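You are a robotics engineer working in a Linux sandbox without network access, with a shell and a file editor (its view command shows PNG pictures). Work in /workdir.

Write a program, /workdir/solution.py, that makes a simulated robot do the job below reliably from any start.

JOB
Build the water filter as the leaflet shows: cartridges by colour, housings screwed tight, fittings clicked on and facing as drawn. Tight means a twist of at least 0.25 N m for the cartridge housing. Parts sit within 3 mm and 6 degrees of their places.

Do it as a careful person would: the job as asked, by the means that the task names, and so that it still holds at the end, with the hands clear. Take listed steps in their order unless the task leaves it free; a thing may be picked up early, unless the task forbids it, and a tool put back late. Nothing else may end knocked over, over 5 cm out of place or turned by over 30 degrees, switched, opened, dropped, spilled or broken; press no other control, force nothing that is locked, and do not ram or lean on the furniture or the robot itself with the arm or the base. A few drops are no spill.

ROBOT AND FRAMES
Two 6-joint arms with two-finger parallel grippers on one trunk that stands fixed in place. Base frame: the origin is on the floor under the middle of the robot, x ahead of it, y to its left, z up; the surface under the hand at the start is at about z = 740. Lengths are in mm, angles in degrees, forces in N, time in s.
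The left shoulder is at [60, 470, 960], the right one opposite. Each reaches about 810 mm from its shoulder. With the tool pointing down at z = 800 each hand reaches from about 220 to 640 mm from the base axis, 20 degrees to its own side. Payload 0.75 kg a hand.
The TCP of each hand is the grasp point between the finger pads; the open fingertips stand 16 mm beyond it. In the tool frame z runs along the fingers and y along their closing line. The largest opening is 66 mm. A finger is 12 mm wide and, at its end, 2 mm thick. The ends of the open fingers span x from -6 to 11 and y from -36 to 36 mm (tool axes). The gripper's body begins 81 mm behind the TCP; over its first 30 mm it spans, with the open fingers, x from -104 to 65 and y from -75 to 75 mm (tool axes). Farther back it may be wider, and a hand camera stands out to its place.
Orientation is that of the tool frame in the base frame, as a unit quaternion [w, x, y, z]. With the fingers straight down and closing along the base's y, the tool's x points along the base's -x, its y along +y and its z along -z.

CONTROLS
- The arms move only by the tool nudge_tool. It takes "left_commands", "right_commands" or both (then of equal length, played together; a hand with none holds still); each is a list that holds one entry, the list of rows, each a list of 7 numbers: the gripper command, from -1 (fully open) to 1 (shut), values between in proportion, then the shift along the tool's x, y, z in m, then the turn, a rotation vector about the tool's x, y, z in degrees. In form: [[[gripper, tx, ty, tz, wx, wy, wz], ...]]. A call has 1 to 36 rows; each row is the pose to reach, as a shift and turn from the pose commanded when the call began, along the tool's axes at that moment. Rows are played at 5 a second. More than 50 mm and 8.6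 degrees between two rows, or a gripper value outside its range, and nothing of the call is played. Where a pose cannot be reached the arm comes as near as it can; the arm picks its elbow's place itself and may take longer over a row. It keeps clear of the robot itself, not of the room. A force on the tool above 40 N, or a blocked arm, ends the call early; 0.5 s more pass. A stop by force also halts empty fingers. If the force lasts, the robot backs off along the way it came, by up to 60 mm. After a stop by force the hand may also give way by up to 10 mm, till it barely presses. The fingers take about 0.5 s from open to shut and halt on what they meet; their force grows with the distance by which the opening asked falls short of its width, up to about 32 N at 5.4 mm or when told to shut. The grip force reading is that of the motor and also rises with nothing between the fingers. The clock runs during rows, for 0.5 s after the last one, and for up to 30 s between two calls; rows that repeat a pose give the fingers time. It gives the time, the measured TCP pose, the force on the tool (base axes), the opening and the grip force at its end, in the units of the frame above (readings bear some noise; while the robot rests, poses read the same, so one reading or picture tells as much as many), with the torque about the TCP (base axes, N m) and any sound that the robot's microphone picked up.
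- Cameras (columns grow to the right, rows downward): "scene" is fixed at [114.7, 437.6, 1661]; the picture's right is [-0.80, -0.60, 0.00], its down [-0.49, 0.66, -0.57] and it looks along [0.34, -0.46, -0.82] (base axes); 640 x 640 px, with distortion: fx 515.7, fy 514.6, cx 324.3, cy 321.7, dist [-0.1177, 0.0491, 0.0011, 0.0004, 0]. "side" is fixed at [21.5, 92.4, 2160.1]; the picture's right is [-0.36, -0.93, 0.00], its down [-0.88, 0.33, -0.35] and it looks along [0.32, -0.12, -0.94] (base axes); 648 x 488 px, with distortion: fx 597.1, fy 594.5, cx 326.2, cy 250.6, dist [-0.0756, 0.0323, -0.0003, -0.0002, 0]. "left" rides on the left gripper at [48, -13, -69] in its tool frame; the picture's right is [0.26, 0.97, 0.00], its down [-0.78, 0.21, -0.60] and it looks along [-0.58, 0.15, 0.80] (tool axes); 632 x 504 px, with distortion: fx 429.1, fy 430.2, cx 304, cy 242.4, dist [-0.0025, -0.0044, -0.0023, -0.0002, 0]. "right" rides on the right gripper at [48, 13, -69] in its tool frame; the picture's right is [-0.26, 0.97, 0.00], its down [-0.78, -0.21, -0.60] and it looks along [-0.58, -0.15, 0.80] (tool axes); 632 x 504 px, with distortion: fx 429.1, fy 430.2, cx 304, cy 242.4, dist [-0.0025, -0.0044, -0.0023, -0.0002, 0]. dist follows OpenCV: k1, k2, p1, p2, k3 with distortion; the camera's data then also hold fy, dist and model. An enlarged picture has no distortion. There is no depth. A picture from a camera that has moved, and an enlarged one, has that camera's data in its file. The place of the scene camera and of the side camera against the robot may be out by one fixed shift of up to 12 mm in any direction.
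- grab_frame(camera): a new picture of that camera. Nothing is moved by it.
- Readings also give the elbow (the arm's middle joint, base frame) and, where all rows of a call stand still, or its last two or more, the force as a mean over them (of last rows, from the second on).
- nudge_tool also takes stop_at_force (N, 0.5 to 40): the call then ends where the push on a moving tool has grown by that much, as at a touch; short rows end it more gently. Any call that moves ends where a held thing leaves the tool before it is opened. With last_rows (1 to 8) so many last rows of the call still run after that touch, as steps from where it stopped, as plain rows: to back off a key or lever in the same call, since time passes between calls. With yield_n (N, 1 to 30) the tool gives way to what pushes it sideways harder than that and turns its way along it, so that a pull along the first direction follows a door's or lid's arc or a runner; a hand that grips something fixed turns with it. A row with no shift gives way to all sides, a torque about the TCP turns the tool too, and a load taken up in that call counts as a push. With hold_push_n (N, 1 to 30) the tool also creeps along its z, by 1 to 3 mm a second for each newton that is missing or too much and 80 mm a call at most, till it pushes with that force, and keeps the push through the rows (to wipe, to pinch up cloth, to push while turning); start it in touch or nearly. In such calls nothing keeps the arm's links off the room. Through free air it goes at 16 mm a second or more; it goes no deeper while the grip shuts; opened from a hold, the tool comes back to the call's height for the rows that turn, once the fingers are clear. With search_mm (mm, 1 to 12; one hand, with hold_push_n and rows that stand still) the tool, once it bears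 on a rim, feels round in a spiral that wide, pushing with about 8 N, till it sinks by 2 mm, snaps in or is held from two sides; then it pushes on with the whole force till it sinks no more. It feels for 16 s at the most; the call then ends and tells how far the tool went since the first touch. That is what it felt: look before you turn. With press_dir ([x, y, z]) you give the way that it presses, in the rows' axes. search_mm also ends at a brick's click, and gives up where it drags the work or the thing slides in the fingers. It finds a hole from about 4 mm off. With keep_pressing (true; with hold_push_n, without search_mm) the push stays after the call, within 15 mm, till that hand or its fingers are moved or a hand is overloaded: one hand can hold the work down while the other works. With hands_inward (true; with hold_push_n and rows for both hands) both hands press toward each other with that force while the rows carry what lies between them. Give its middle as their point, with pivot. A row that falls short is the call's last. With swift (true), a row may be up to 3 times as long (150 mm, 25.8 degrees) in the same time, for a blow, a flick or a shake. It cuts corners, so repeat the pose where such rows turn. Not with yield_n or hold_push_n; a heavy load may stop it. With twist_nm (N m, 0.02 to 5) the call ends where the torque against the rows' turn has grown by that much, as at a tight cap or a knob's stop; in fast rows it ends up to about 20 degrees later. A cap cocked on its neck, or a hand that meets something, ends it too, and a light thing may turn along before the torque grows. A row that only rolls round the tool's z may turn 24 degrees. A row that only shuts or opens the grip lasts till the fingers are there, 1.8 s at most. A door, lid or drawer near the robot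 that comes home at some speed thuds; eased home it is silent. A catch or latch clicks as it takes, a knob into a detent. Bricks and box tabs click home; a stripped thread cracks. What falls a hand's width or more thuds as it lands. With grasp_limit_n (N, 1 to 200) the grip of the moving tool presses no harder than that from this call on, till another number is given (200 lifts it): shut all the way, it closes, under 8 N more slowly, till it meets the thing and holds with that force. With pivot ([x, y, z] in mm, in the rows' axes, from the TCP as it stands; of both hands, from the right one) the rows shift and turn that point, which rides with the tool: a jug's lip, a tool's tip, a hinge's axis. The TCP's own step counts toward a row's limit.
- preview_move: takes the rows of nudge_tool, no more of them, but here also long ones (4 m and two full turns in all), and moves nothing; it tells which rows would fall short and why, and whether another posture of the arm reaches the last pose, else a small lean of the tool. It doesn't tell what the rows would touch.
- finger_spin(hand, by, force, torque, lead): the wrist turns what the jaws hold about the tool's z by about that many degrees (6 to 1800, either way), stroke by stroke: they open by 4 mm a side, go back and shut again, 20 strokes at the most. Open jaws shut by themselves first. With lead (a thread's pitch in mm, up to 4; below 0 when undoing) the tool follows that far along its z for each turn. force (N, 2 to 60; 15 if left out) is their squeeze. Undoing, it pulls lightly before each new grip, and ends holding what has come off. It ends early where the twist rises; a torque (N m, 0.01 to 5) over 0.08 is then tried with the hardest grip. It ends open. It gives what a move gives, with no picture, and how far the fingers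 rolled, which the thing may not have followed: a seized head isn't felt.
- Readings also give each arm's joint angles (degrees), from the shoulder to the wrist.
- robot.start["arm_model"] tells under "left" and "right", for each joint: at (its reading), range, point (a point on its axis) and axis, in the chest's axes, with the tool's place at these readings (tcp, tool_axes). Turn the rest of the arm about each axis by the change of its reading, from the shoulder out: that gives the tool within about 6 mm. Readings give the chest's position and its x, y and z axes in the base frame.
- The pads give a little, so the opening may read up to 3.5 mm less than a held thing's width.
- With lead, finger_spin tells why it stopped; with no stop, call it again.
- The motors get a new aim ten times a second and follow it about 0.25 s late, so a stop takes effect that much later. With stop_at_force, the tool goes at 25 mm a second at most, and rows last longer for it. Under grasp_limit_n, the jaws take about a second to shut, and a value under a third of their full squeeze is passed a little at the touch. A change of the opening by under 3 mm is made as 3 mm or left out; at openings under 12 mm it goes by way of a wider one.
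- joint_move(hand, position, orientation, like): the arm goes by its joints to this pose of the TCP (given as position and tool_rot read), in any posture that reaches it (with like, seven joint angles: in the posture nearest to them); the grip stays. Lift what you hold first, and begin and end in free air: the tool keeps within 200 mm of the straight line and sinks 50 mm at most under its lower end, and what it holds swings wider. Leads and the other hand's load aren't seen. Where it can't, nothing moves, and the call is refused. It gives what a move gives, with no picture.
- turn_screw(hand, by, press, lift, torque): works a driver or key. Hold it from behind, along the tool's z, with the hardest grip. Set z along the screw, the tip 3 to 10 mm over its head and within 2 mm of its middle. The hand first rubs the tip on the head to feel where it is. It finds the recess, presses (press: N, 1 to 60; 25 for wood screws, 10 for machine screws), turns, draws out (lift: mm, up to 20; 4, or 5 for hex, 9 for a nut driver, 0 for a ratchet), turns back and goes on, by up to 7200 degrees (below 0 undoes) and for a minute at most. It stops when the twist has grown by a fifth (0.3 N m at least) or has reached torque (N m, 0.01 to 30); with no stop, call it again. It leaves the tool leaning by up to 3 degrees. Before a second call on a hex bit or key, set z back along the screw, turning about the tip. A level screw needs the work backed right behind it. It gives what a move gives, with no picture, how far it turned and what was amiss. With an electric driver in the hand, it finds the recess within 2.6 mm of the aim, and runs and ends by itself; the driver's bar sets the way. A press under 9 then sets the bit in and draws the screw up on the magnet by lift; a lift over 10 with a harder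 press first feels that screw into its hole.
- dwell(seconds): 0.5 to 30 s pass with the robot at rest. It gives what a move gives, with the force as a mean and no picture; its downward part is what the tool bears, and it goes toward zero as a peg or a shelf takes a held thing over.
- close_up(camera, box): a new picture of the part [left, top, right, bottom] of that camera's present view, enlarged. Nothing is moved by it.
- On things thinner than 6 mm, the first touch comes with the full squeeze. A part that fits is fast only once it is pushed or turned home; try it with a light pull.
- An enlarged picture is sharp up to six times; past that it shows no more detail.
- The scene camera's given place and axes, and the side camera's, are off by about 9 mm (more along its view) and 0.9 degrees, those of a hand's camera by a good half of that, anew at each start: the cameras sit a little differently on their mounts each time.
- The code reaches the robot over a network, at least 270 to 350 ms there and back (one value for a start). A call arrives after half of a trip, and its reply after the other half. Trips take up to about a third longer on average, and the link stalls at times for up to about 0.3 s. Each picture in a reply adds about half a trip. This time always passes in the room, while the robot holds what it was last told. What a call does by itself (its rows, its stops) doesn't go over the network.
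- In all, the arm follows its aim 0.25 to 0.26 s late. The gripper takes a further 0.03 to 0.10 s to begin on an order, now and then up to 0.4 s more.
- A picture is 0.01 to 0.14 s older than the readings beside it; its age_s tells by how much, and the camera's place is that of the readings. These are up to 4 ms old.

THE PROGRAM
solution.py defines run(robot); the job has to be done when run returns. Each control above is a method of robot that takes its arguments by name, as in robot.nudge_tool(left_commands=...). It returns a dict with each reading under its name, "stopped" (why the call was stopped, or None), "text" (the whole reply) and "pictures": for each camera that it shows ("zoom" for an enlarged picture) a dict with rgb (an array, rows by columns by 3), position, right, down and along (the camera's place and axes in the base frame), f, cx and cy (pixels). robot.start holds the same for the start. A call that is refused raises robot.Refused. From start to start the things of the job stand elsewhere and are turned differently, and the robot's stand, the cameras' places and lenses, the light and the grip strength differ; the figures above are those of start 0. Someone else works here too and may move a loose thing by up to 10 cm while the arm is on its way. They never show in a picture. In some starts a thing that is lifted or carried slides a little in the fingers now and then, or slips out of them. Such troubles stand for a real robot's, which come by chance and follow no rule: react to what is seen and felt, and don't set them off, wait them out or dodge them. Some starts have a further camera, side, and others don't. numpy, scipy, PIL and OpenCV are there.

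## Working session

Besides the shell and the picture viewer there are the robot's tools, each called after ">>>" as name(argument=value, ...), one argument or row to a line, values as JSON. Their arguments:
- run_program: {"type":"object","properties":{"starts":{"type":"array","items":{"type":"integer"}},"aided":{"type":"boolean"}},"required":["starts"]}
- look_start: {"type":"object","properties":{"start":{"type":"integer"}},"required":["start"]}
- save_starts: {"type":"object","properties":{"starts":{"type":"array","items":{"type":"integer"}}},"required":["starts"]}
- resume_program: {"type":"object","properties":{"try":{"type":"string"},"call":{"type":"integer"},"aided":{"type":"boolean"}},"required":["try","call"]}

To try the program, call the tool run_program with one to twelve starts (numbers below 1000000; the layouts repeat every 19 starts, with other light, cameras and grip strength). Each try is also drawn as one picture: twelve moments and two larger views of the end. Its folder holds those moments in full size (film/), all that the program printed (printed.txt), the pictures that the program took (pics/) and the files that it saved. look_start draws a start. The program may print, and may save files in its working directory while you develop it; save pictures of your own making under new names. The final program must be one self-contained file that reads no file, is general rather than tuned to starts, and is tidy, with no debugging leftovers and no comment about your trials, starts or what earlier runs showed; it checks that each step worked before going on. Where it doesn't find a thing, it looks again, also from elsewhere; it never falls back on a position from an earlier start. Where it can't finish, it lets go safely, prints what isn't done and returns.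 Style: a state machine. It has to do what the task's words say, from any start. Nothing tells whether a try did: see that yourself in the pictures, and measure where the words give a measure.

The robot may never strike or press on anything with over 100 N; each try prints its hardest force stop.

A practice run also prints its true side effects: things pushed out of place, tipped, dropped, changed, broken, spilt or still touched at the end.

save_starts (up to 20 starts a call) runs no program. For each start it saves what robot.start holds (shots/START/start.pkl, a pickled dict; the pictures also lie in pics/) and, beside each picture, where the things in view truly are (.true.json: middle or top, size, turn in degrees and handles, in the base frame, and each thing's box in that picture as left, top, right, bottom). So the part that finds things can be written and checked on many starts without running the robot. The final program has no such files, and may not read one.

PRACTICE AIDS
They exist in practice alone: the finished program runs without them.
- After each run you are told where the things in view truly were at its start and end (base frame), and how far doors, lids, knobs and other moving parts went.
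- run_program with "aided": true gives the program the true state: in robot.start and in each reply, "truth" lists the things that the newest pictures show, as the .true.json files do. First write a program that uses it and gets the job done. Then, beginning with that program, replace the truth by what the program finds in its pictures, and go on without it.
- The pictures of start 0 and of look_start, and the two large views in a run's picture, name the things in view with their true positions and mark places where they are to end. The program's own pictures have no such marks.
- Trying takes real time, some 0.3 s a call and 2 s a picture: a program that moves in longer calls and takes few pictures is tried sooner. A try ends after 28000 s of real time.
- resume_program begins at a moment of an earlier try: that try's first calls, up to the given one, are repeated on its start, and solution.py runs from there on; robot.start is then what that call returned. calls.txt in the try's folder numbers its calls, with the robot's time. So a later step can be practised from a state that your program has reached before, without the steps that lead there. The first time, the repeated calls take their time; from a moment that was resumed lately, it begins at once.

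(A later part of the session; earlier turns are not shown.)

```bash
cd /workdir; cat src/i_planner.py src/c_parts.py; cat dev/lg.sh dev/ev.sh dev/build.sh
```

```text
# ---------------------------------------------------------------- planning

BACK = 45.0
BULGES = np.array([[-104, 0, -120], [68, 0, -85], [0, 76, -85], [0, -76, -85]])


# Where a thing may be gripped: point, closing lines, width, depth on the pads, cost.
SITES = {
    **{name: [((0, 0, 73), [Y], 36, 6, 0), ((0, 0, 46), [Y], 36, 6, 0.6)] for name in STATIONS},
    "housing": [((0, 0, 100), [Y], 55, 6, 0), ((0, 0, 58), [Y], 50.5, 6, 0.3), ((0, 0, 58), [Y], 50.5, 12, 0.9),
                ((0, 0, 8), [Y], 55.4, 8, 0.7)],
    "seal": [((0, 24.8, 2.3), [Y], 6, 10.5, 0), ((0, 24.8, 2.3), [Y], 6, 13.5, 1.5)],
    "plug": [((0, 0, 15.5), [Y], 22.8, 12.5, 0), ((0, 0, 17), [Y], 22.8, 13, 0.5)],
    "strainer": [((0, 0, 18), [Y], 19.6, 12.5, 0), ((0, 0, 19.5), [Y], 19.6, 13, 0.5)],
    "cap": [((0, 0, 14), [Y], 29, 9, 0)],
    "collar": [((0, 0, 5.5), [Y], 35.6, 12.5, 0), ((0, 0, 7), [Y], 35.6, 13, 0.5)],
    "gauge": [((0, 0, 45), [X], 42, 10.5, 0), ((0, 0, 47), [Y], 16.2, 8, 0), ((0, 0, 10), round_z(), 26, 10, 0.6),
              ((0, 0, 45), round_y(-50, -35, -18, 18, 35, 50), 42, 11.5, 0.5)],
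    "elbow": [((0, 0, 29), round_z(75, 90, 105), 31, 8, 0), ((-8, 0, 33.8), [X], 47.3, 12.5, 0.8),
              ((0, 0, 13), round_z(), 31, 10, 0.4), ((0, 0, 22), [Z], 44, 10, 0.8)],
    "faucet": [((0, 0, 40), round_z(), 10.8, 11.5, 0), ((0, 0, 52), round_z(), 10.8, 11.5, 0.5),
               ((0, 0, 80), round_z(), 10.8, 12, 0.9), ((0, 0, 17), round_z(), 32, 9, 0),
               ((33, 0, 124.8), [Z], 10.8, 12.5, 3)],
}
STOPOVER_RESTS = {"housing": [0, 1], "gauge": [0, 1], "elbow": [0, 1, 2], "faucet": [1, 2], "strainer": [0, 1],
                  **{name: [0, 1] for name in STATIONS}}


@lru_cache(None)
def hand_cloud(hand, opening):
    """Points on a hand, and for each the margin that it has to keep."""
    solids = hand_shape(hand, opening).solids
    points = np.vstack([solid.surface(7.0 if index < 2 else 18.0) for index, solid in enumerate(solids)])
    points = points[(points[:, 2] > -25) | (np.arange(len(points)) % 3 == 0) | (points[:, 2] < -74)]
    points = np.random.default_rng(0).permutation(points).astype(np.float32)
    return points, (points[:, 2] < -25).astype(int)


@lru_cache(None)
def grasps(kind):
    """Tool poses in the frame of a thing that the open hand can enter, with width, opening and cost."""
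    found = []
    for point, lines, width, depth, cost in SITES[kind]:
        opening = min(round(width) + (8 if kind == "seal" else 12), OPEN)
        points = hand_shape("left", opening).cloud
        points = np.vstack([points[points[:, 2] > -130] - Z * back for back in (0, 12, 25)])
        shut = fingers_shape(round(width) + 4).cloud
        for line, slant, flip in product(lines, range(-180, 180, 5 if kind in ROUND else 10), (0, 180)):
            R = align(Y, line) @ about(1, 180 + slant) @ about(2, flip)
            T = pose(point - R @ [TIP[0], 0, depth], R)
            if SHAPES[kind].distance(apply(T, shut)).min() > 0.5 and SHAPES[kind].distance(apply(T, points)).min() > 2.5:
                found.append((T, width, opening, cost))
    return tuple(map(np.array, zip(*found)))


def clearance_cost(hand, tools, opening, terrain):
    """The cost of the hand's nearness to things at these poses; infinite where it would touch."""
    points, margins = hand_cloud(hand, opening)
    cost = np.zeros(len(tools))
    for part in (slice(0, 40), slice(40, None)):
        for index in np.array_split(np.flatnonzero(cost < np.inf), len(tools) // 2000 + 1):
            at = apply(tools[index].astype(np.float32), points[part])
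            for wider, (least, price) in enumerate((((-2.6, 3), np.inf), ((0.5, 7), 1.2), ((1.5, 14), 0.4))):
                near = (terrain.gap(at, margins[part] + wider) < np.take(least, margins[part])).any(1)
                cost[index[near]] = np.maximum(cost[index[near]], price)
                index, at = index[~near], at[~near]
    return cost


def forearm_gap(hand, q, terrain):
    """How far the forearm stays above the things."""
    _, elbow, wrist, _ = chain(hand, q)
    return terrain.gap(np.linspace(wrist, elbow, 10)[1:7], 3).min(0) - 40


def posture_cost(arm, tools):
    """The cost of the arm's posture at these poses; infinite where it has none."""
    q = arm.joints(tools)
    lean = angle(tools[..., :3, 2], -Z)
    gaze = angle(tools[..., :3, :3] @ arm.mount[:3, 2], -Z)
    cost = ((lean / 50) ** 2 + (np.maximum(gaze - 60, 0) / 35) ** 2 + (tools[..., 2, 1] / 0.45) ** 2
            + (np.maximum(62 - q[..., 2], 0) / 20) ** 2
            + (np.maximum(28 - q[..., 4], 0) / 12) ** 2 + (np.maximum(12 - joint_margin(q), 0) / 8) ** 2)
    cramped = norm(apply(tools, BULGES) - SHOULDER[arm.hand]).min(-1) < 115
    return np.where((joint_margin(q) > 1.5) & (lean < 95) & ~cramped, cost, np.inf)


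def tool_cost(arm, tools, opening, lift, terrain):
    """The cost of working at these poses, coming along the tool and leaving upward or the other way round."""
    cost = posture_cost(arm, tools)
    index = np.flatnonzero(cost < np.inf)
    behind = tools[index] @ pose(-Z * BACK)
    reached = np.minimum(joint_margin(arm.joints(behind)), joint_margin(arm.joints(shifted(tools[index], Z * lift))))
    cost[index[(reached < 0.5) | (forearm_gap(arm.hand, arm.joints(tools[index]), terrain) < 0)]] = np.inf
    for back in (0, BACK):
        index = np.flatnonzero(cost < np.inf)
        cost[index] += clearance_cost(arm.hand, tools[index] @ pose(-Z * back), opening, terrain)
    return cost


class Places:
    """Places for a thing, each with the poses that are as good as one another there."""

    def __init__(self, poses, travel=0.0, host=None, cost=0.0):
        self.poses, self.travel, self.host, self.cost = np.array(poses), travel, host, cost

    def costs(self, arm, holds, openings, terrain):
        """The cost of each place, pose and hold."""
        cost = np.full((*self.poses.shape[:2], len(holds)), np.inf)
        tilts = (self.poses[0, :, None] @ holds)[..., 2, :3]
        level = ((abs(tilts[..., 1]) < 0.66) & (tilts[..., 2] < 0.1)).any(0)
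        for opening in set(openings[level]):
            index = np.flatnonzero(level & (openings == opening))
            tools = self.poses[:, :, None] @ holds[index]
            cost[..., index] = tool_cost(arm, tools.reshape(-1, 4, 4), opening, self.travel + 25,
                                         terrain).reshape(tools.shape[:3])
        return cost


def equivalents(kind, T, step=10):
    """The poses that look like T: a round thing may be turned about its axis."""
    if kind not in ROUND:
        return T[None]
    if abs(T[2, 2]) > 0.9:
        return T @ pose(R=about(2, np.arange(0, 360, step)))
    across = unit(np.cross(Z, T[:3, 2]))
    return pose(T[:3, 3], np.c_[np.cross(across, T[:3, 2]), across, T[:3, 2]] @ about(2, np.arange(-40, 41, 10)))


def stopovers(world, thing, terrain, away_from=None):
    """Places on the table, or on the stand, where a thing can wait."""
    kind, turns = thing.kind, pose(R=about(2, np.arange(0, 360, 30)))
    room = np.minimum(terrain.room[::2, ::2], world.inland - 25)
    room[(PLACES[..., 0] < 280) | (np.min([norm(PLACES - at[:2]) for at in SHOULDER.values()], 0) > 620)] = 0
    if away_from is not None:
        room[norm(PLACES - away_from[:2]) < 190] = 0
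    spots = []
    while room.max() > 25 and len(spots) < 70:
        spots.append(PLACES[np.unravel_index(room.argmax(), room.shape)])
        room[norm(PLACES - spots[-1]) < 35 + 0.1 * abs(spots[-1][1])] = 0
    spots = pose(np.c_[np.reshape(spots, (-1, 2)), np.full(len(spots), TABLE)])
    found = []
    for index in STOPOVER_RESTS.get(kind, [0]):
        poses = shifted(spots[:, None] @ turns @ RESTS[kind][index], Z * 3 * (kind == "seal"))
        points = apply(poses, thing.shape.cloud[::3])
        free = (terrain.room[cells(points, 2)] > 12).all(-1) & (world.inland[cells(points)] > 30).all(-1)
        if kind in ROUND and index == 0:
            poses = [equivalents(kind, T, 20) for T in poses[free.all(1), 0]]
        else:
            poses = poses[free][:, None]
        if len(poses):
            found.append(Places(poses, cost=0.5 * (index > 0)))
    stand = world.of("stand")[0]
    if kind == "faucet" and stand.pose is not None:
        found.append(Places((levelled(stand.pose, TABLE) @ ON_STAND @ turns)[:, None], STAND_PIN, stand, 1.5))
    return found


class Transfer:
    """One move of a thing: the arm, the hold, the pose it is taken at, and where it goes."""

    def __init__(self, arm, hold, width, opening, source, places, poses, cost):
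        self.arm, self.hold, self.width, self.opening = arm, hold, width, opening
        self.source, self.places, self.poses, self.cost = source, places, poses, cost


def refuge(arm, world, thing, hold, width, opening):
    """The transfer that puts a held thing down where that is easiest, or None."""
    terrain, options = Terrain(world), []
    for places in stopovers(world, thing, terrain):
        for rise in (0, 8):
            cost = Places(shifted(places.poses, Z * rise), places.travel).costs(arm, hold[None], np.array([opening]), terrain)
            cost = cost.min((1, 2)) + places.cost + rise
            options.append((cost.min(), places, shifted(places.poses[cost.argmin()], Z * rise)))
    cost, places, poses = min(options, key=lambda option: option[0], default=(np.inf, None, None))
    return Transfer(arm, hold, width, opening, None, places, poses, cost) if cost < np.inf else None


def pick_cost(arms, thing, terrain):
    """The cost of taking a thing with each of its equivalent poses, each arm and each hold."""
    holds, _, openings, _ = grasps(thing.kind)
    source = Places([equivalents(thing.kind, thing.pose)], thing.travel)
    return np.stack([source.costs(arm, holds, openings, terrain)[0] for arm in arms], 1)


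def plan(arms, world, thing, goal, terrain, ahead=None, away_from=None):
    """The first transfer of the cheapest chain that brings a thing to the goal, or None. Given the
    terrain that lies ahead, the thing is only brought to where it can wait for that time."""
    holds, widths, openings, own = grasps(thing.kind)

    def step(places):
        costs = [places.costs(arm, holds, openings, ahead or terrain).min(1) for arm in arms]
        return np.stack(costs, 1) + places.cost + own

    first = pick_cost(arms, thing, terrain)
    if first.min() == np.inf:
        return None
    stops, onward = [goal], step(goal)
    if ahead or (first.min(0) + onward).min() > 4.5:
        stops += stopovers(world, thing, ahead or terrain, away_from)
        steps = np.concatenate([onward, *map(step, stops[1:])])
        rest = np.r_[0, np.full(len(steps) - 1, np.inf)]
        for _ in range(3):
            rest = np.minimum(rest, 3 + (steps + (steps + rest[:, None, None]).min(0)).min((1, 2)))
        rest[0] = np.inf if ahead else 0
        onward = steps + rest[:, None, None]
    total = first.min(0) + onward
    if total.min() == np.inf:
        return None
    place, hand, hold = np.unravel_index(total.argmin(), total.shape)
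    places, poses = [(places, poses) for places in stops for poses in places.poses][place]
    source = equivalents(thing.kind, thing.pose)[first[:, hand, hold].argmin()]
    return Transfer(arms[hand], holds[hold], widths[hold], openings[hold], source, places, poses, total.min())


# ---------------------------------------------------------------- the kit

DECK = 30.0
STATIONS = {"sediment": -84.0, "carbon": 0.0, "resin": 84.0}
WRAPS = {"sediment": "pale", "carbon": "black", "resin": "orange"}
INLET, GAUGE_PIN, TAP_PIN, CAP_PIN = (-152, 30), (-152, -30), (152, 30), (152, -30)


def pin(radius, low, high, bevel=0.8):
    return [(0, low), (radius, low), (radius, high - bevel), (radius - bevel, high), (0, high)]


def base_shape():
    shape = Shape(4.0)
    for name, x in STATIONS.items():
        shape.lathe(pin(21.2, 0, 14.6), "grey", pose([x, 0, DECK]))
        shape.lathe(pin(6.27, 14.6, 30.8, 1.2), "grey", pose([x, 0, DECK]))
        shape.patch([(x + a, b, DECK + 0.2) for a, b in ((-20.1, -50), (20.1, -50), (20.1, -35.8), (-20.1, -35.8))],
                    WRAPS[name])
    shape.lathe(pin(6.8, 0, 15.8), "brass", pose([*GAUGE_PIN, DECK]))
    shape.lathe(pin(10.35, 0, 14.8)[:-1] + [(6.15, 14.8), (6.15, 10)], "grey", pose([*INLET, DECK]), [4])
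    for place in (TAP_PIN, CAP_PIN):
        shape.lathe(pin(6.8, 0, 23.8), "grey", pose([*place, DECK]))
    for out, half, length in ((X, 179.6, 48), (-X, 179.6, 48), (Y, 57.6, 170), (-Y, 57.6, 170)):
        middle, along = out * (half - 5.3) + Z * (DECK - 5.3), np.cross(Z, out) * length
        shape.limb(middle - along, middle + along, (5.3, 5.3), "white", facing=out + Z * 0.8)
    shape.mark([(x, y, DECK) for x in range(-170, 171, 20) for y in (-29, 30, 46) if abs(x) < 135 or y > 40], "white")
    shape.solids.append(Hull([(x * (180 - cut), y * (58 - cut), z) for x in (1, -1) for y in (1, -1)
                              for cut, z in ((0.5, 0), (0.5, DECK - 5.5), (5.5, DECK))]))
    return shape.finish()


def cartridge_shape(colour):
    return (Shape().lathe([(6.8, 4), (6.8, 0), (17.4, 0), (18, 0.6), (18, 4.7), (0, 4.7)], "white", creases=[1])
            .lathe([(17.9, 4.7), (17.9, 80.1)], colour)
            .lathe([(0, 80.1), (18, 80.1), (18, 84.2), (17.4, 84.8), (6.8, 84.8), (6.8, 81)], "white", creases=[4])
            .finish())


def housing_shape():
    return (Shape(4.0).lathe([(21.6, 3), (21.6, 0), (26.9, 0), (27.7, 0.8), (27.7, 14), (0, 14)], "blue", creases=[1])
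            .lathe([(25.3, 14), (25.3, 91.6)], "glass")
            .lathe([(0, 91.6), (27.5, 91.6), (27.5, 106.9), (26, 110.4), (16, 112.2), (0, 113.2)], "blue").finish())


def gauge_shape():
    dial = pose([0, 0, 45], about(0, -90))
    return (Shape(2.5).lathe([(7.3, 3), (7.3, 0), (12.5, 0), (13, 0.5), (13, 17.2), (11.3, 17.2), (6.1, 27.5)],
                             "brass", creases=[1])
            .lathe([(0, -8), (20.9, -8), (20.9, 6.2), (19, 8.1), (0, 8.1)], "black", dial)
            .patch(apply(dial, round_z(*range(360, 0, -24)) * 19 - Z * 8.1), "dial").finish())


def elbow_shape():
    nozzle = pose([0, 0, 34], about(1, -90))
    return (Shape(2.0).lathe([(10.9, 3), (10.9, 0), (15, 0), (15.5, 0.5), (15.5, 37.7), (11.5, 43.9), (0, 43.9)],
                             "grey", creases=[1])
            .lathe([(8, 13), (8, 28), (0, 28)], "grey", nozzle)
            .lathe([(0, 28.1), (6.8, 28.1), (6.8, 31.8), (3.4, 31.8), (3.4, 29)], "blue", nozzle, [1, 3]).finish())


def faucet_shape():
    path = [(0, 32.6), (0, 96), (1.2, 103.1), (5.5, 112), (13.5, 119.9), (24.8, 124.4), (33, 124.8), (44, 124.8),
            (54.7, 123), (62.4, 114.9), (65, 107), (65, 84.6)]
    return (Shape().lathe([(7.2, 3), (7.2, 0), (15.3, 0), (15.8, 0.5), (15.8, 28), (5.3, 32.6)], "chrome", creases=[1])
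            .tube([(x, 0, z) for x, z in path], 5.3, "chrome")
            .lathe([(5.3, -1), (5.3, 0), (0, 0)], "chrome", pose([65, 0, 84.6], about(0, 180))).finish())


def leaflet_shape():
    card = [(0, 210, 0), (0, -210, 0), (150, -210, 268), (150, 210, 268)]
    shape = Shape(12.0).patch(card, "white")
    shape.solids.append(Hull(card + [(193, y, 0) for y in (210, -210)]))
    return shape.finish()


def rack_shape():
    shape = Shape(5.0).block((-70, 70), (-105, 105), (0, 16), "any")
    for y in (-75, -25, 25, 75):
        shape.lathe([(9, 16.1), (6.7, 16.1), (6.7, 14)], "any", pose([-45, y, 0]), [1])
        shape.mark([(-45, y, 16)], "dark")
    for y in (-68, 0, 68):
        shape.mark(about(2, np.arange(0, 360, 45))[..., 0] * 25 + [22.5, y, 27], "red")
    shape.solids.append(Hull.box((12, 33), (-102, 102), (16, 24)))
    return shape.finish()


SHAPES = {
    "leaflet": leaflet_shape(),
    "rack": rack_shape(),
    "base": base_shape(),
    **{name: cartridge_shape(colour) for name, colour in WRAPS.items()},
    "housing": housing_shape(),
    "gauge": gauge_shape(),
    "elbow": elbow_shape(),
    "faucet": faucet_shape(),
    "seal": Shape().lathe([(21.9, 1), (21.9, 0), (27.7, 0), (27.7, 4.6), (21.9, 4.6), (21.9, 0), (23, 0)],
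                          "red", bore=21.9).finish(),
    "plug": Shape(2.0).lathe([(0, 0), (5.6, 0), (6.2, 0.6), (6.2, 9.8), (11.4, 9.8), (11.4, 18.9), (10.4, 19.9),
                              (0, 19.9)], "green").finish(),
    "strainer": Shape(2.0).lathe([(0, 0), (5.2, 0), (5.8, 0.6), (5.8, 13.3)], "any")
    .lathe([(0, 13.3), (9.8, 13.3), (9.8, 21.4), (9.3, 21.9), (4.8, 21.9), (4.8, 17)], "yellow", creases=[4]).finish(),
    "cap": Shape(2.5).lathe([(7.3, 3), (7.3, 0), (14.5, 0), (14.5, 21.3), (11, 24.8), (0, 24.8)],
                            "blue", creases=[1]).finish(),
    "collar": Shape(2.5).lathe([(7.3, 4), (7.3, 0), (17.8, 0), (17.4, 9), (7.3, 9), (7.3, 5)],
                               "chrome", creases=[1, 2, 3, 4], bore=7.3).finish(),
    "stand": Shape().lathe([(0, 0), (35, 0), (35, 10.4), (6.7, 10.4), (6.7, 24.7), (0, 24.7)],
                           "chrome", creases=[2]).finish(),
}

ROUND = {*STATIONS, "housing", "seal", "plug", "strainer", "cap", "collar", "stand"}
FACING = {"gauge", "elbow", "faucet"}
CLICKING = FACING | {"cap"}
COUNTS = {"seal": 3, "plug": 3, "housing": 3, "collar": 2}


def resting(kind, tilt=0.0, roll=0.0, height=0.0):
    """The pose, over the origin, of a thing that rests tipped so far on a top of that height."""
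    T = pose(R=about(1, tilt) @ about(2, roll))
    low = apply(T, SHAPES[kind].cloud)[:, 2].min()
    return shifted(T, np.r_[-apply(T, SHAPES[kind].centre)[:2], height - low])


# The ways in which a thing can rest: upright first, then as (tilt, roll).
TIPPED = {
    **{name: [(90, 0)] for name in STATIONS},
    "housing": [(90, 0), (180, 0)],
    "plug": [(62, 0), (180, 0)],
    "strainer": [(72, 0), (180, 0)],
    "cap": [(90, 0), (180, 0)],
    "gauge": [(96.2, 90), (96.2, -90)],
    "elbow": [(90, 105.8), (90, -105.8), (180, 0)],
    "faucet": [(96.4, 90), (96.4, -90)],
}
RESTS = {kind: [resting(kind, *way) for way in [(0, 0), *TIPPED.get(kind, [])]] for kind in SHAPES}
ON_STAND, STAND_PIN = pose(Z * 10.4), 14.3
LEANING = pose(Z * 1.8, about(1, 4.5))

OPEN = 66.0
TIP = np.array([3.0, 0, 16])
FINGER = np.array([(x, y, z) for z, xs, ys in (
    (16.3, (-1, 8), (0, 2)), (-30, (-17, 21), (4,)), (-30, (-9, 13), (25,)), (-47, (-24, 28), (5.5,)),
    (-47, (-20, 24), (28.5,)), (-73, (-24, 28), (8, 28.5))) for x in xs for y in ys])


@lru_cache(None)
def fingers_shape(width):
    return Shape(solids=[Hull((FINGER + Y * width / 2) * [1, sign, 1]) for sign in (1, -1)]).finish()


@lru_cache(None)
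def hand_shape(hand, width):
    side = 13 if hand == "right" else -13
    return Shape(solids=fingers_shape(width).solids + [
        Hull.box((-25, 24), (-76, 76), (-100, -73)),
        Hull([(x, side + y, z) for x, z in ((56, -66), (38, -79), (68, -83), (51, -96)) for y in (-13, 13)]),
        Hull.box((-40, 55), (-24, 24), (-135, -95)),
        Hull.box((-104, -40), (-26, 26), (-140, -95)),
        Cylinder(np.eye(4), 38, -220, -135)]).finish()
#!/bin/bash
# lg.sh RUN FROM TO [grep -v pattern]
awk -v a=$2 -v b=$3 '$1>=a && $1<=b' /workdir/runs/$1*/log.txt | sed 's/  */ /g;s/\[ /[/g;s/ \]/]/g;s/-0\. /0 /g;s/-0\.\]/0]/g' | grep -v "${4:-cpu}" | cut -d' ' -f2,4- | cut -c1-210
#!/bin/bash
# ev.sh RUN FROM TO : events, with the last 'lower' of each run of them
/workdir/dev/lg.sh $1 ${2:-0} ${3:-99999} "cpu\|jaws\|bring\|rel \|found\|^[0-9]* left\|^[0-9]* right\|workdir${4:+\\|$4}" | awk '/lower/{last=$0; next} {if(last){print last; last=""}; print}' | cut -c1-150
#!/bin/bash
# build.sh            -> final solution.py ; build.sh FILE.. -> sources + dev files
cd /workdir; cat src/*.py "$@" > solution.py; python3 -m py_compile solution.py && wc -l solution.py
```

```bash
cd /workdir; dev/build.sh dev/h.py; echo '{"mishaps":6}' > dev/cfg.json
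```

```text
2632 solution.py
```

>>> run_program(
  starts=[34,37,46,24],
)

```text
start 34: the program ran to its end; ended at 2809 s after 1177 calls; force stops 1, the hardest at 40 N; side effects: none; picture: runs/043_start34/film.png
truly, at the start (base frame, mm): water filter base middle [560.0, -156.0, 770.0], turned -92.0 degrees; housing seal middle [553.0, 269.0, 766.0], turned -74.0 degrees; sediment cartridge middle [315.0, 54.0, 782.0], turned -129.0 degrees; cartridge plug middle [421.0, -83.0, 750.0], turned -29.0 degrees; housing seal middle [572.0, 203.0, 766.0], turned -74.0 degrees; carbon cartridge middle [355.0, -71.0, 782.0], turned -73.0 degrees; cartridge plug middle [456.0, 46.0, 750.0], turned 101.0 degrees; housing seal middle [590.0, 138.0, 766.0], turned -74.0 degrees; resin cartridge middle [392.0, 105.0, 782.0], turned 63.0 degrees; cartridge plug middle [704.0, 129.0, 750.0], turned -174.0 degrees; inlet strainer middle [444.0, -31.0, 751.0], turned 11.0 degrees; chrome collar middle [685.0, -251.0, 744.0], turned 81.0 degrees; chrome collar middle [318.0, -356.0, 744.0], turned -52.0 degrees; cartridge housing middle [595.0, -394.0, 796.0], turned -89.0 degrees; cartridge housing middle [672.0, -521.0, 768.0], turned 57.0 degrees; cartridge housing middle [511.0, -394.0, 796.0], turned -95.0 degrees
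truly, at the end (base frame, mm): water filter base middle [556.0, -157.0, 770.0], turned -91.0 degrees; housing seal middle [557.0, -73.0, 772.0], turned -67.0 degrees; sediment cartridge middle [558.0, -73.0, 827.0], turned -100.0 degrees; cartridge plug middle [558.0, -73.0, 870.0], turned -70.0 degrees; housing seal middle [556.0, -157.0, 772.0], turned -3.0 degrees; carbon cartridge middle [557.0, -157.0, 827.0], turned -155.0 degrees; cartridge plug middle [557.0, -157.0, 870.0], turned 121.0 degrees; housing seal middle [555.0, -241.0, 772.0], turned 161.0 degrees; resin cartridge middle [555.0, -241.0, 827.0], turned 82.0 degrees; cartridge plug middle [555.0, -240.0, 870.0], turned 76.0 degrees; inlet strainer middle [589.0, -6.0, 783.0], turned 50.0 degrees; chrome collar middle [524.0, -308.0, 774.0], turned 149.0 degrees; chrome collar middle [584.0, -310.0, 774.0], turned -53.0 degrees; cartridge housing middle [556.0, -157.0, 831.0], turned -79.0 degrees; cartridge housing middle [555.0, -241.0, 831.0], turned -67.0 degrees; cartridge housing middle [558.0, -73.0, 831.0], turned -165.0 degrees
Setback: the fingers missed the housing.
Setback: the fingers missed the housing.
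Setback: the gauge has not clicked on.
Setback: stopped in row 4 (left hand): the force on the tool passed its limit at 40 N (the readings are from after the stop); the commanded pose is now the measured one.
The water filter is built.
seated 19 of 19 calls 1177

start 37: the program ran to its end; ended at 2740 s after 1144 calls; force stops 1, the hardest at 40 N; side effects: none; picture: runs/043_start37/film.png
truly, at the start (base frame, mm): water filter base middle [481.0, 4.0, 770.0], turned -84.0 degrees; housing seal middle [529.0, 389.0, 766.0], turned -90.0 degrees; sediment cartridge middle [293.0, 110.0, 782.0], turned 53.0 degrees; cartridge plug middle [373.0, 48.0, 750.0], turned -120.0 degrees; housing seal middle [529.0, 321.0, 766.0], turned -90.0 degrees; carbon cartridge middle [361.0, 224.0, 782.0], turned -124.0 degrees; cartridge plug middle [299.0, 207.0, 750.0], turned -179.0 degrees; housing seal middle [529.0, 253.0, 766.0], turned -90.0 degrees; resin cartridge middle [379.0, 294.0, 782.0], turned 167.0 degrees; cartridge plug middle [612.0, 282.0, 750.0], turned -63.0 degrees; inlet strainer middle [599.0, 357.0, 748.0], turned -54.0 degrees; chrome collar middle [356.0, -451.0, 744.0], turned 141.0 degrees; chrome collar middle [428.0, -232.0, 744.0], turned 70.0 degrees; cartridge housing middle [624.0, -247.0, 768.0], turned 97.0 degrees; cartridge housing middle [621.0, -435.0, 768.0], turned -159.0 degrees; cartridge housing middle [538.0, -260.0, 796.0], turned -113.0 degrees
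truly, at the end (base frame, mm): water filter base middle [470.0, 7.0, 770.0], turned -83.0 degrees; housing seal middle [481.0, -76.0, 772.0], turned 124.0 degrees; sediment cartridge middle [461.0, 91.0, 827.0], turned -165.0 degrees; cartridge plug middle [481.0, -76.0, 870.0], turned -92.0 degrees; housing seal middle [471.0, 7.0, 772.0], turned -81.0 degrees; carbon cartridge middle [471.0, 7.0, 827.0], turned 64.0 degrees; cartridge plug middle [471.0, 7.0, 870.0], turned 38.0 degrees; housing seal middle [461.0, 91.0, 772.0], turned 96.0 degrees; resin cartridge middle [481.0, -76.0, 827.0], turned 74.0 degrees; chrome collar middle [458.0, -147.0, 774.0], turned 10.0 degrees; chrome collar middle [519.0, -140.0, 774.0], turned 139.0 degrees; cartridge housing middle [460.0, 91.0, 831.0], turned -153.0 degrees; cartridge housing middle [480.0, -76.0, 831.0], turned -99.0 degrees; cartridge housing middle [470.0, 7.0, 831.0], turned 171.0 degrees; inlet elbow middle [481.0, 170.0, 792.0], turned -83.0 degrees; pressure gauge middle [423.0, 155.0, 803.0], turned -83.0 degrees
Setback: the hand is held up.
Setback: the strainer does not go on.
Setback: stopped in row 1 (left hand): the force on the tool passed its limit at 40 N (the readings are from after the stop); the commanded pose is now the measured one.
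The water filter is built.
seated 19 of 19 calls 1144

start 46: the program ran to its end; ended at 2452 s after 1036 calls; force stops 0; side effects: none; picture: runs/043_start46/film.png
truly, at the start (base frame, mm): water filter base middle [490.0, 0.0, 770.0], turned -90.0 degrees; housing seal middle [530.0, 400.0, 766.0], turned -87.0 degrees; sediment cartridge middle [283.0, 218.0, 782.0], turned -47.0 degrees; cartridge plug middle [505.0, 475.0, 750.0], turned 99.0 degrees; housing seal middle [533.0, 332.0, 766.0], turned -87.0 degrees; carbon cartridge middle [365.0, 133.0, 782.0], turned 51.0 degrees; cartridge plug middle [359.0, 456.0, 750.0], turned 101.0 degrees; housing seal middle [536.0, 264.0, 766.0], turned -87.0 degrees; resin cartridge middle [392.0, 316.0, 782.0], turned -93.0 degrees; cartridge plug middle [732.0, 392.0, 750.0], turned -20.0 degrees; inlet strainer middle [308.0, 48.0, 751.0], turned 114.0 degrees; chrome collar middle [359.0, 62.0, 744.0], turned 94.0 degrees; chrome collar middle [356.0, -434.0, 744.0], turned -122.0 degrees; cartridge housing middle [564.0, -252.0, 768.0], turned -19.0 degrees; cartridge housing middle [583.0, -398.0, 768.0], turned 106.0 degrees; cartridge housing middle [390.0, -226.0, 796.0], turned -90.0 degrees
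truly, at the end (base frame, mm): water filter base middle [488.0, 0.0, 770.0], turned -90.0 degrees; housing seal middle [488.0, 83.0, 772.0], turned 11.0 degrees; sediment cartridge middle [488.0, 84.0, 827.0], turned 3.0 degrees; cartridge plug middle [489.0, 84.0, 870.0], turned 160.0 degrees; housing seal middle [488.0, -1.0, 772.0], turned -38.0 degrees; carbon cartridge middle [488.0, -1.0, 827.0], turned -20.0 degrees; housing seal middle [488.0, -84.0, 772.0], turned -46.0 degrees; resin cartridge middle [489.0, -84.0, 827.0], turned -86.0 degrees; cartridge plug middle [489.0, -84.0, 870.0], turned -48.0 degrees; inlet strainer middle [517.0, 152.0, 783.0], turned 155.0 degrees; chrome collar middle [459.0, -152.0, 774.0], turned 93.0 degrees; chrome collar middle [519.0, -152.0, 774.0], turned 59.0 degrees; cartridge housing middle [488.0, -84.0, 831.0], turned -115.0 degrees; cartridge housing middle [488.0, 84.0, 831.0], turned -177.0 degrees; cartridge housing middle [488.0, 0.0, 831.0], turned -67.0 degrees; inlet elbow middle [517.0, 160.0, 792.0], turned -90.0 degrees
Setback: the plug sits badly in the fingers.
The water filter is built.
seated 19 of 19 calls 1036

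start 24: the program ran to its end; ended at 2953 s after 1184 calls; force stops 0; side effects: none; picture: runs/043_start24/film.png
truly, at the start (base frame, mm): water filter base middle [583.0, -162.0, 770.0], turned 90.0 degrees; housing seal middle [593.0, 283.0, 766.0], turned -75.0 degrees; sediment cartridge middle [320.0, 103.0, 782.0], turned 86.0 degrees; cartridge plug middle [316.0, 166.0, 750.0], turned 147.0 degrees; housing seal middle [611.0, 218.0, 766.0], turned -75.0 degrees; carbon cartridge middle [423.0, 27.0, 782.0], turned -97.0 degrees; cartridge plug middle [414.0, 210.0, 750.0], turned 96.0 degrees; housing seal middle [628.0, 152.0, 766.0], turned -75.0 degrees; resin cartridge middle [302.0, 232.0, 782.0], turned 177.0 degrees; cartridge plug middle [488.0, -103.0, 750.0], turned 169.0 degrees; inlet strainer middle [426.0, -97.0, 751.0], turned -122.0 degrees; chrome collar middle [478.0, -261.0, 744.0], turned 57.0 degrees; chrome collar middle [361.0, -176.0, 744.0], turned -149.0 degrees; cartridge housing middle [691.0, -410.0, 796.0], turned -88.0 degrees; cartridge housing middle [662.0, -534.0, 768.0], turned -150.0 degrees; cartridge housing middle [596.0, -430.0, 796.0], turned -87.0 degrees
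truly, at the end (base frame, mm): water filter base middle [577.0, -163.0, 770.0], turned 90.0 degrees; housing seal middle [577.0, -79.0, 772.0], turned 86.0 degrees; sediment cartridge middle [578.0, -247.0, 827.0], turned 100.0 degrees; cartridge plug middle [577.0, -163.0, 870.0], turned 126.0 degrees; housing seal middle [578.0, -163.0, 772.0], turned -177.0 degrees; carbon cartridge middle [577.0, -163.0, 827.0], turned -107.0 degrees; housing seal middle [577.0, -247.0, 772.0], turned -158.0 degrees; resin cartridge middle [578.0, -79.0, 827.0], turned -32.0 degrees; cartridge plug middle [578.0, -80.0, 870.0], turned -119.0 degrees; inlet strainer middle [546.0, -315.0, 783.0], turned -59.0 degrees; chrome collar middle [548.0, -12.0, 774.0], turned 85.0 degrees; chrome collar middle [608.0, -12.0, 774.0], turned -129.0 degrees; cartridge housing middle [577.0, -163.0, 831.0], turned -106.0 degrees; cartridge housing middle [577.0, -247.0, 831.0], turned -106.0 degrees; cartridge housing middle [578.0, -79.0, 831.0], turned -27.0 degrees; inlet elbow middle [547.0, -323.0, 792.0], turned 90.0 degrees
Setback: stopped in row 7 (right hand): the held thing left the tool; the commanded pose is now the measured one.
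Setback: the gauge is not on its pin.
Setback: the cap sits badly in the fingers.
Setback: the cap sits badly in the fingers.
Setback: the cap sits badly in the fingers.
Setback: the cap sits badly in the fingers.
Not done: step 9: cap, step 9: faucet.
seated 17 of 19 calls 1184
```

```bash
cd /workdir; for s in 34 37 46 24; do echo == $s; grep -h "AUDIT\|MISHAP\|PIN\|pressed" runs/043_start$s/log.txt | sed 's/  */ /g' | cut -c1-130; done
```

```text
== 34
 101 273 pressed F10 right lean 30 line 4 [-2.4 0.3 7.8] [ 2.6 1. 11.3]
 149 387 pressed F10 right lean 10 line 7 [0.6 0.9 4.5] [-0.1 0.6 14. ]
 197 487 pressed F10 right lean 0 line 6 [-3.2 -1.3 4.4] [ 8.8 3.3 15.3]
 383 895 MISHAP tighten the fingers missed the housing
 397 931 MISHAP tighten the fingers missed the housing
 800 1858 PIN elbow q0.93 s4.00 [-0.5 1.4 0.9 0.3 -0.4 -1.7]
 878 2097 PIN gauge q0.84 s3.04 [-0.7 -1.8 1.6 -0.1 -0.1 -0.5]
 901 2159 PIN gauge q0.81 s4.00 [-1.1 -1.2 0.5 0.4 0.1 1.7]
 901 2159 MISHAP check the gauge has not clicked on
 920 2203 MISHAP push stopped in row 4 (left hand): the force on the tool passed its limit at 40 N (the readings are from after th
 968 2292 PIN gauge q0.80 s4.00 [-0.9 -0.2 1.1 -0.1 0.3 0.4]
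1080 2557 PIN faucet q0.79 s3.40 [ 0.3 -0.1 1.2 0.1 0.2 30.4]
1111 2631 PIN faucet q0.79 s3.27 [ 0.4 -0. 1.5 0.2 0.5 -1.4]
1167 2762 AUDIT cap q0.84 s1.00 [ 0.4 -0.2 -0.8 -0.1 -0.4 0. ]
1167 2762 AUDIT faucet q0.79 s2.55 [-0.1 -0.4 -0.5 -0.1 0.3 4.1]
1176 2796 AUDIT gauge q0.84 s3.52 [ 0.2 -0.2 0.1 -0.2 0.1 -1.1]
1176 2796 AUDIT elbow q0.88 s1.96 [ 0. -0.1 0.1 -0.1 0.1 4.1]
== 37
 122 316 pressed F10 right lean 10 line 177 [0.4 0.9 5.9] [ 2.3 2.4 17.1]
 615 1454 MISHAP tighten the hand is held up
 733 1694 MISHAP mount the strainer does not go on
 790 1848 MISHAP pick stopped in row 1 (left hand): the force on the tool passed its limit at 40 N (the readings are from after th
 859 2028 PIN elbow q0.90 s4.00 [ 0.8 -0.3 1.6 0.2 -0.7 0. ]
 931 2213 PIN gauge q0.82 s4.00 [-0.3 0.2 1.5 0.4 -0.2 -1.1]
1014 2421 PIN faucet q0.73 s3.52 [ 0.8 0.1 2.6 7.8 0.4 -161.2]
1073 2549 PIN faucet q0.73 s4.00 [-0.1 -1.1 1. -0.4 0.4 1.1]
1133 2685 AUDIT cap q0.86 s1.00 [-0.1 0.4 -0.1 0.6 1.4 0. ]
1133 2685 AUDIT faucet q0.73 s2.82 [ 0.3 0.1 -0.1 -0. 0.5 0.7]
1143 2725 AUDIT gauge q0.83 s4.00 [ 0.7 -0.3 -1.2 -0. -0.2 0.6]
1143 2725 AUDIT elbow q0.88 s2.91 [ 1.1 0.5 -1. 0.3 -1.9 -0.1]
== 46
 99 255 pressed F10 left lean 29 line 175 [1.7 1.2 6.8] [ 8.3 -8.3 14.4]
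 127 315 pressed F10 left lean 20 line 175 [-1.8 1. 4.9] [ 3. -0.2 16.5]
 163 394 pressed F10 right lean 21 line 178 [ 2.3 -0.3 7.5] [ 5.8 3.5 20.1]
 328 747 MISHAP carry the plug sits badly in the fingers
 764 1769 PIN elbow q0.86 s4.00 [ 0.3 0.7 1. 0.1 -0.4 0.6]
 824 1926 PIN gauge q0.75 s4.00 [0.2 0.7 0.8 0.4 0.3 0.1]
 940 2196 PIN faucet q0.73 s3.12 [ 0.3 0.6 2. -0. 0. 58.6]
 970 2269 PIN faucet q0.71 s3.16 [ 0.4 0.8 1.6 0.4 0.2 -0.1]
1026 2406 AUDIT cap q0.77 s1.00 [ 0.2 0. -0.3 1. 1.2 -0. ]
1026 2406 AUDIT faucet q0.72 s3.11 [ 0.7 -0.4 -0.4 -0. 0.7 0.2]
1035 2439 AUDIT gauge q0.77 s3.89 [ 0.2 -0.5 -0.3 0.1 0.4 -0.4]
1035 2439 AUDIT elbow q0.82 s2.43 [ 0.5 0.2 -0.6 0.7 -0.5 0.7]
== 24
 172 486 pressed F10 right lean 30 line 178 [ 0.8 -2.8 8.8] [ 0. 0.1 10. ]
 688 1690 MISHAP carry stopped in row 7 (right hand): the held thing left the tool; the commanded pose is now the measured one
 906 2267 PIN gauge q0.25 s2.85 [ 1.8 2.1 3. -1.2 -1.2 -1.1]
 906 2267 MISHAP check the gauge is not on its pin
 958 2399 PIN gauge q0.88 s2.98 [-1.1 -0.7 0.2 -0.5 0.6 -1.4]
1027 2561 PIN elbow q0.73 s4.00 [-0.9 -0.5 0.7 -0.9 -0.3 -0.8]
1107 2753 MISHAP carry the cap sits badly in the fingers
1126 2801 MISHAP carry the cap sits badly in the fingers
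1145 2849 MISHAP carry the cap sits badly in the fingers
1163 2888 MISHAP carry the cap sits badly in the fingers
1183 2940 AUDIT gauge q0.87 s2.05 [-0.6 1.8 -2.1 -0.1 0.1 1.6]
1183 2940 AUDIT elbow q0.82 s3.89 [-0.8 1.2 -1.6 -0.9 -0. 0.2]
```

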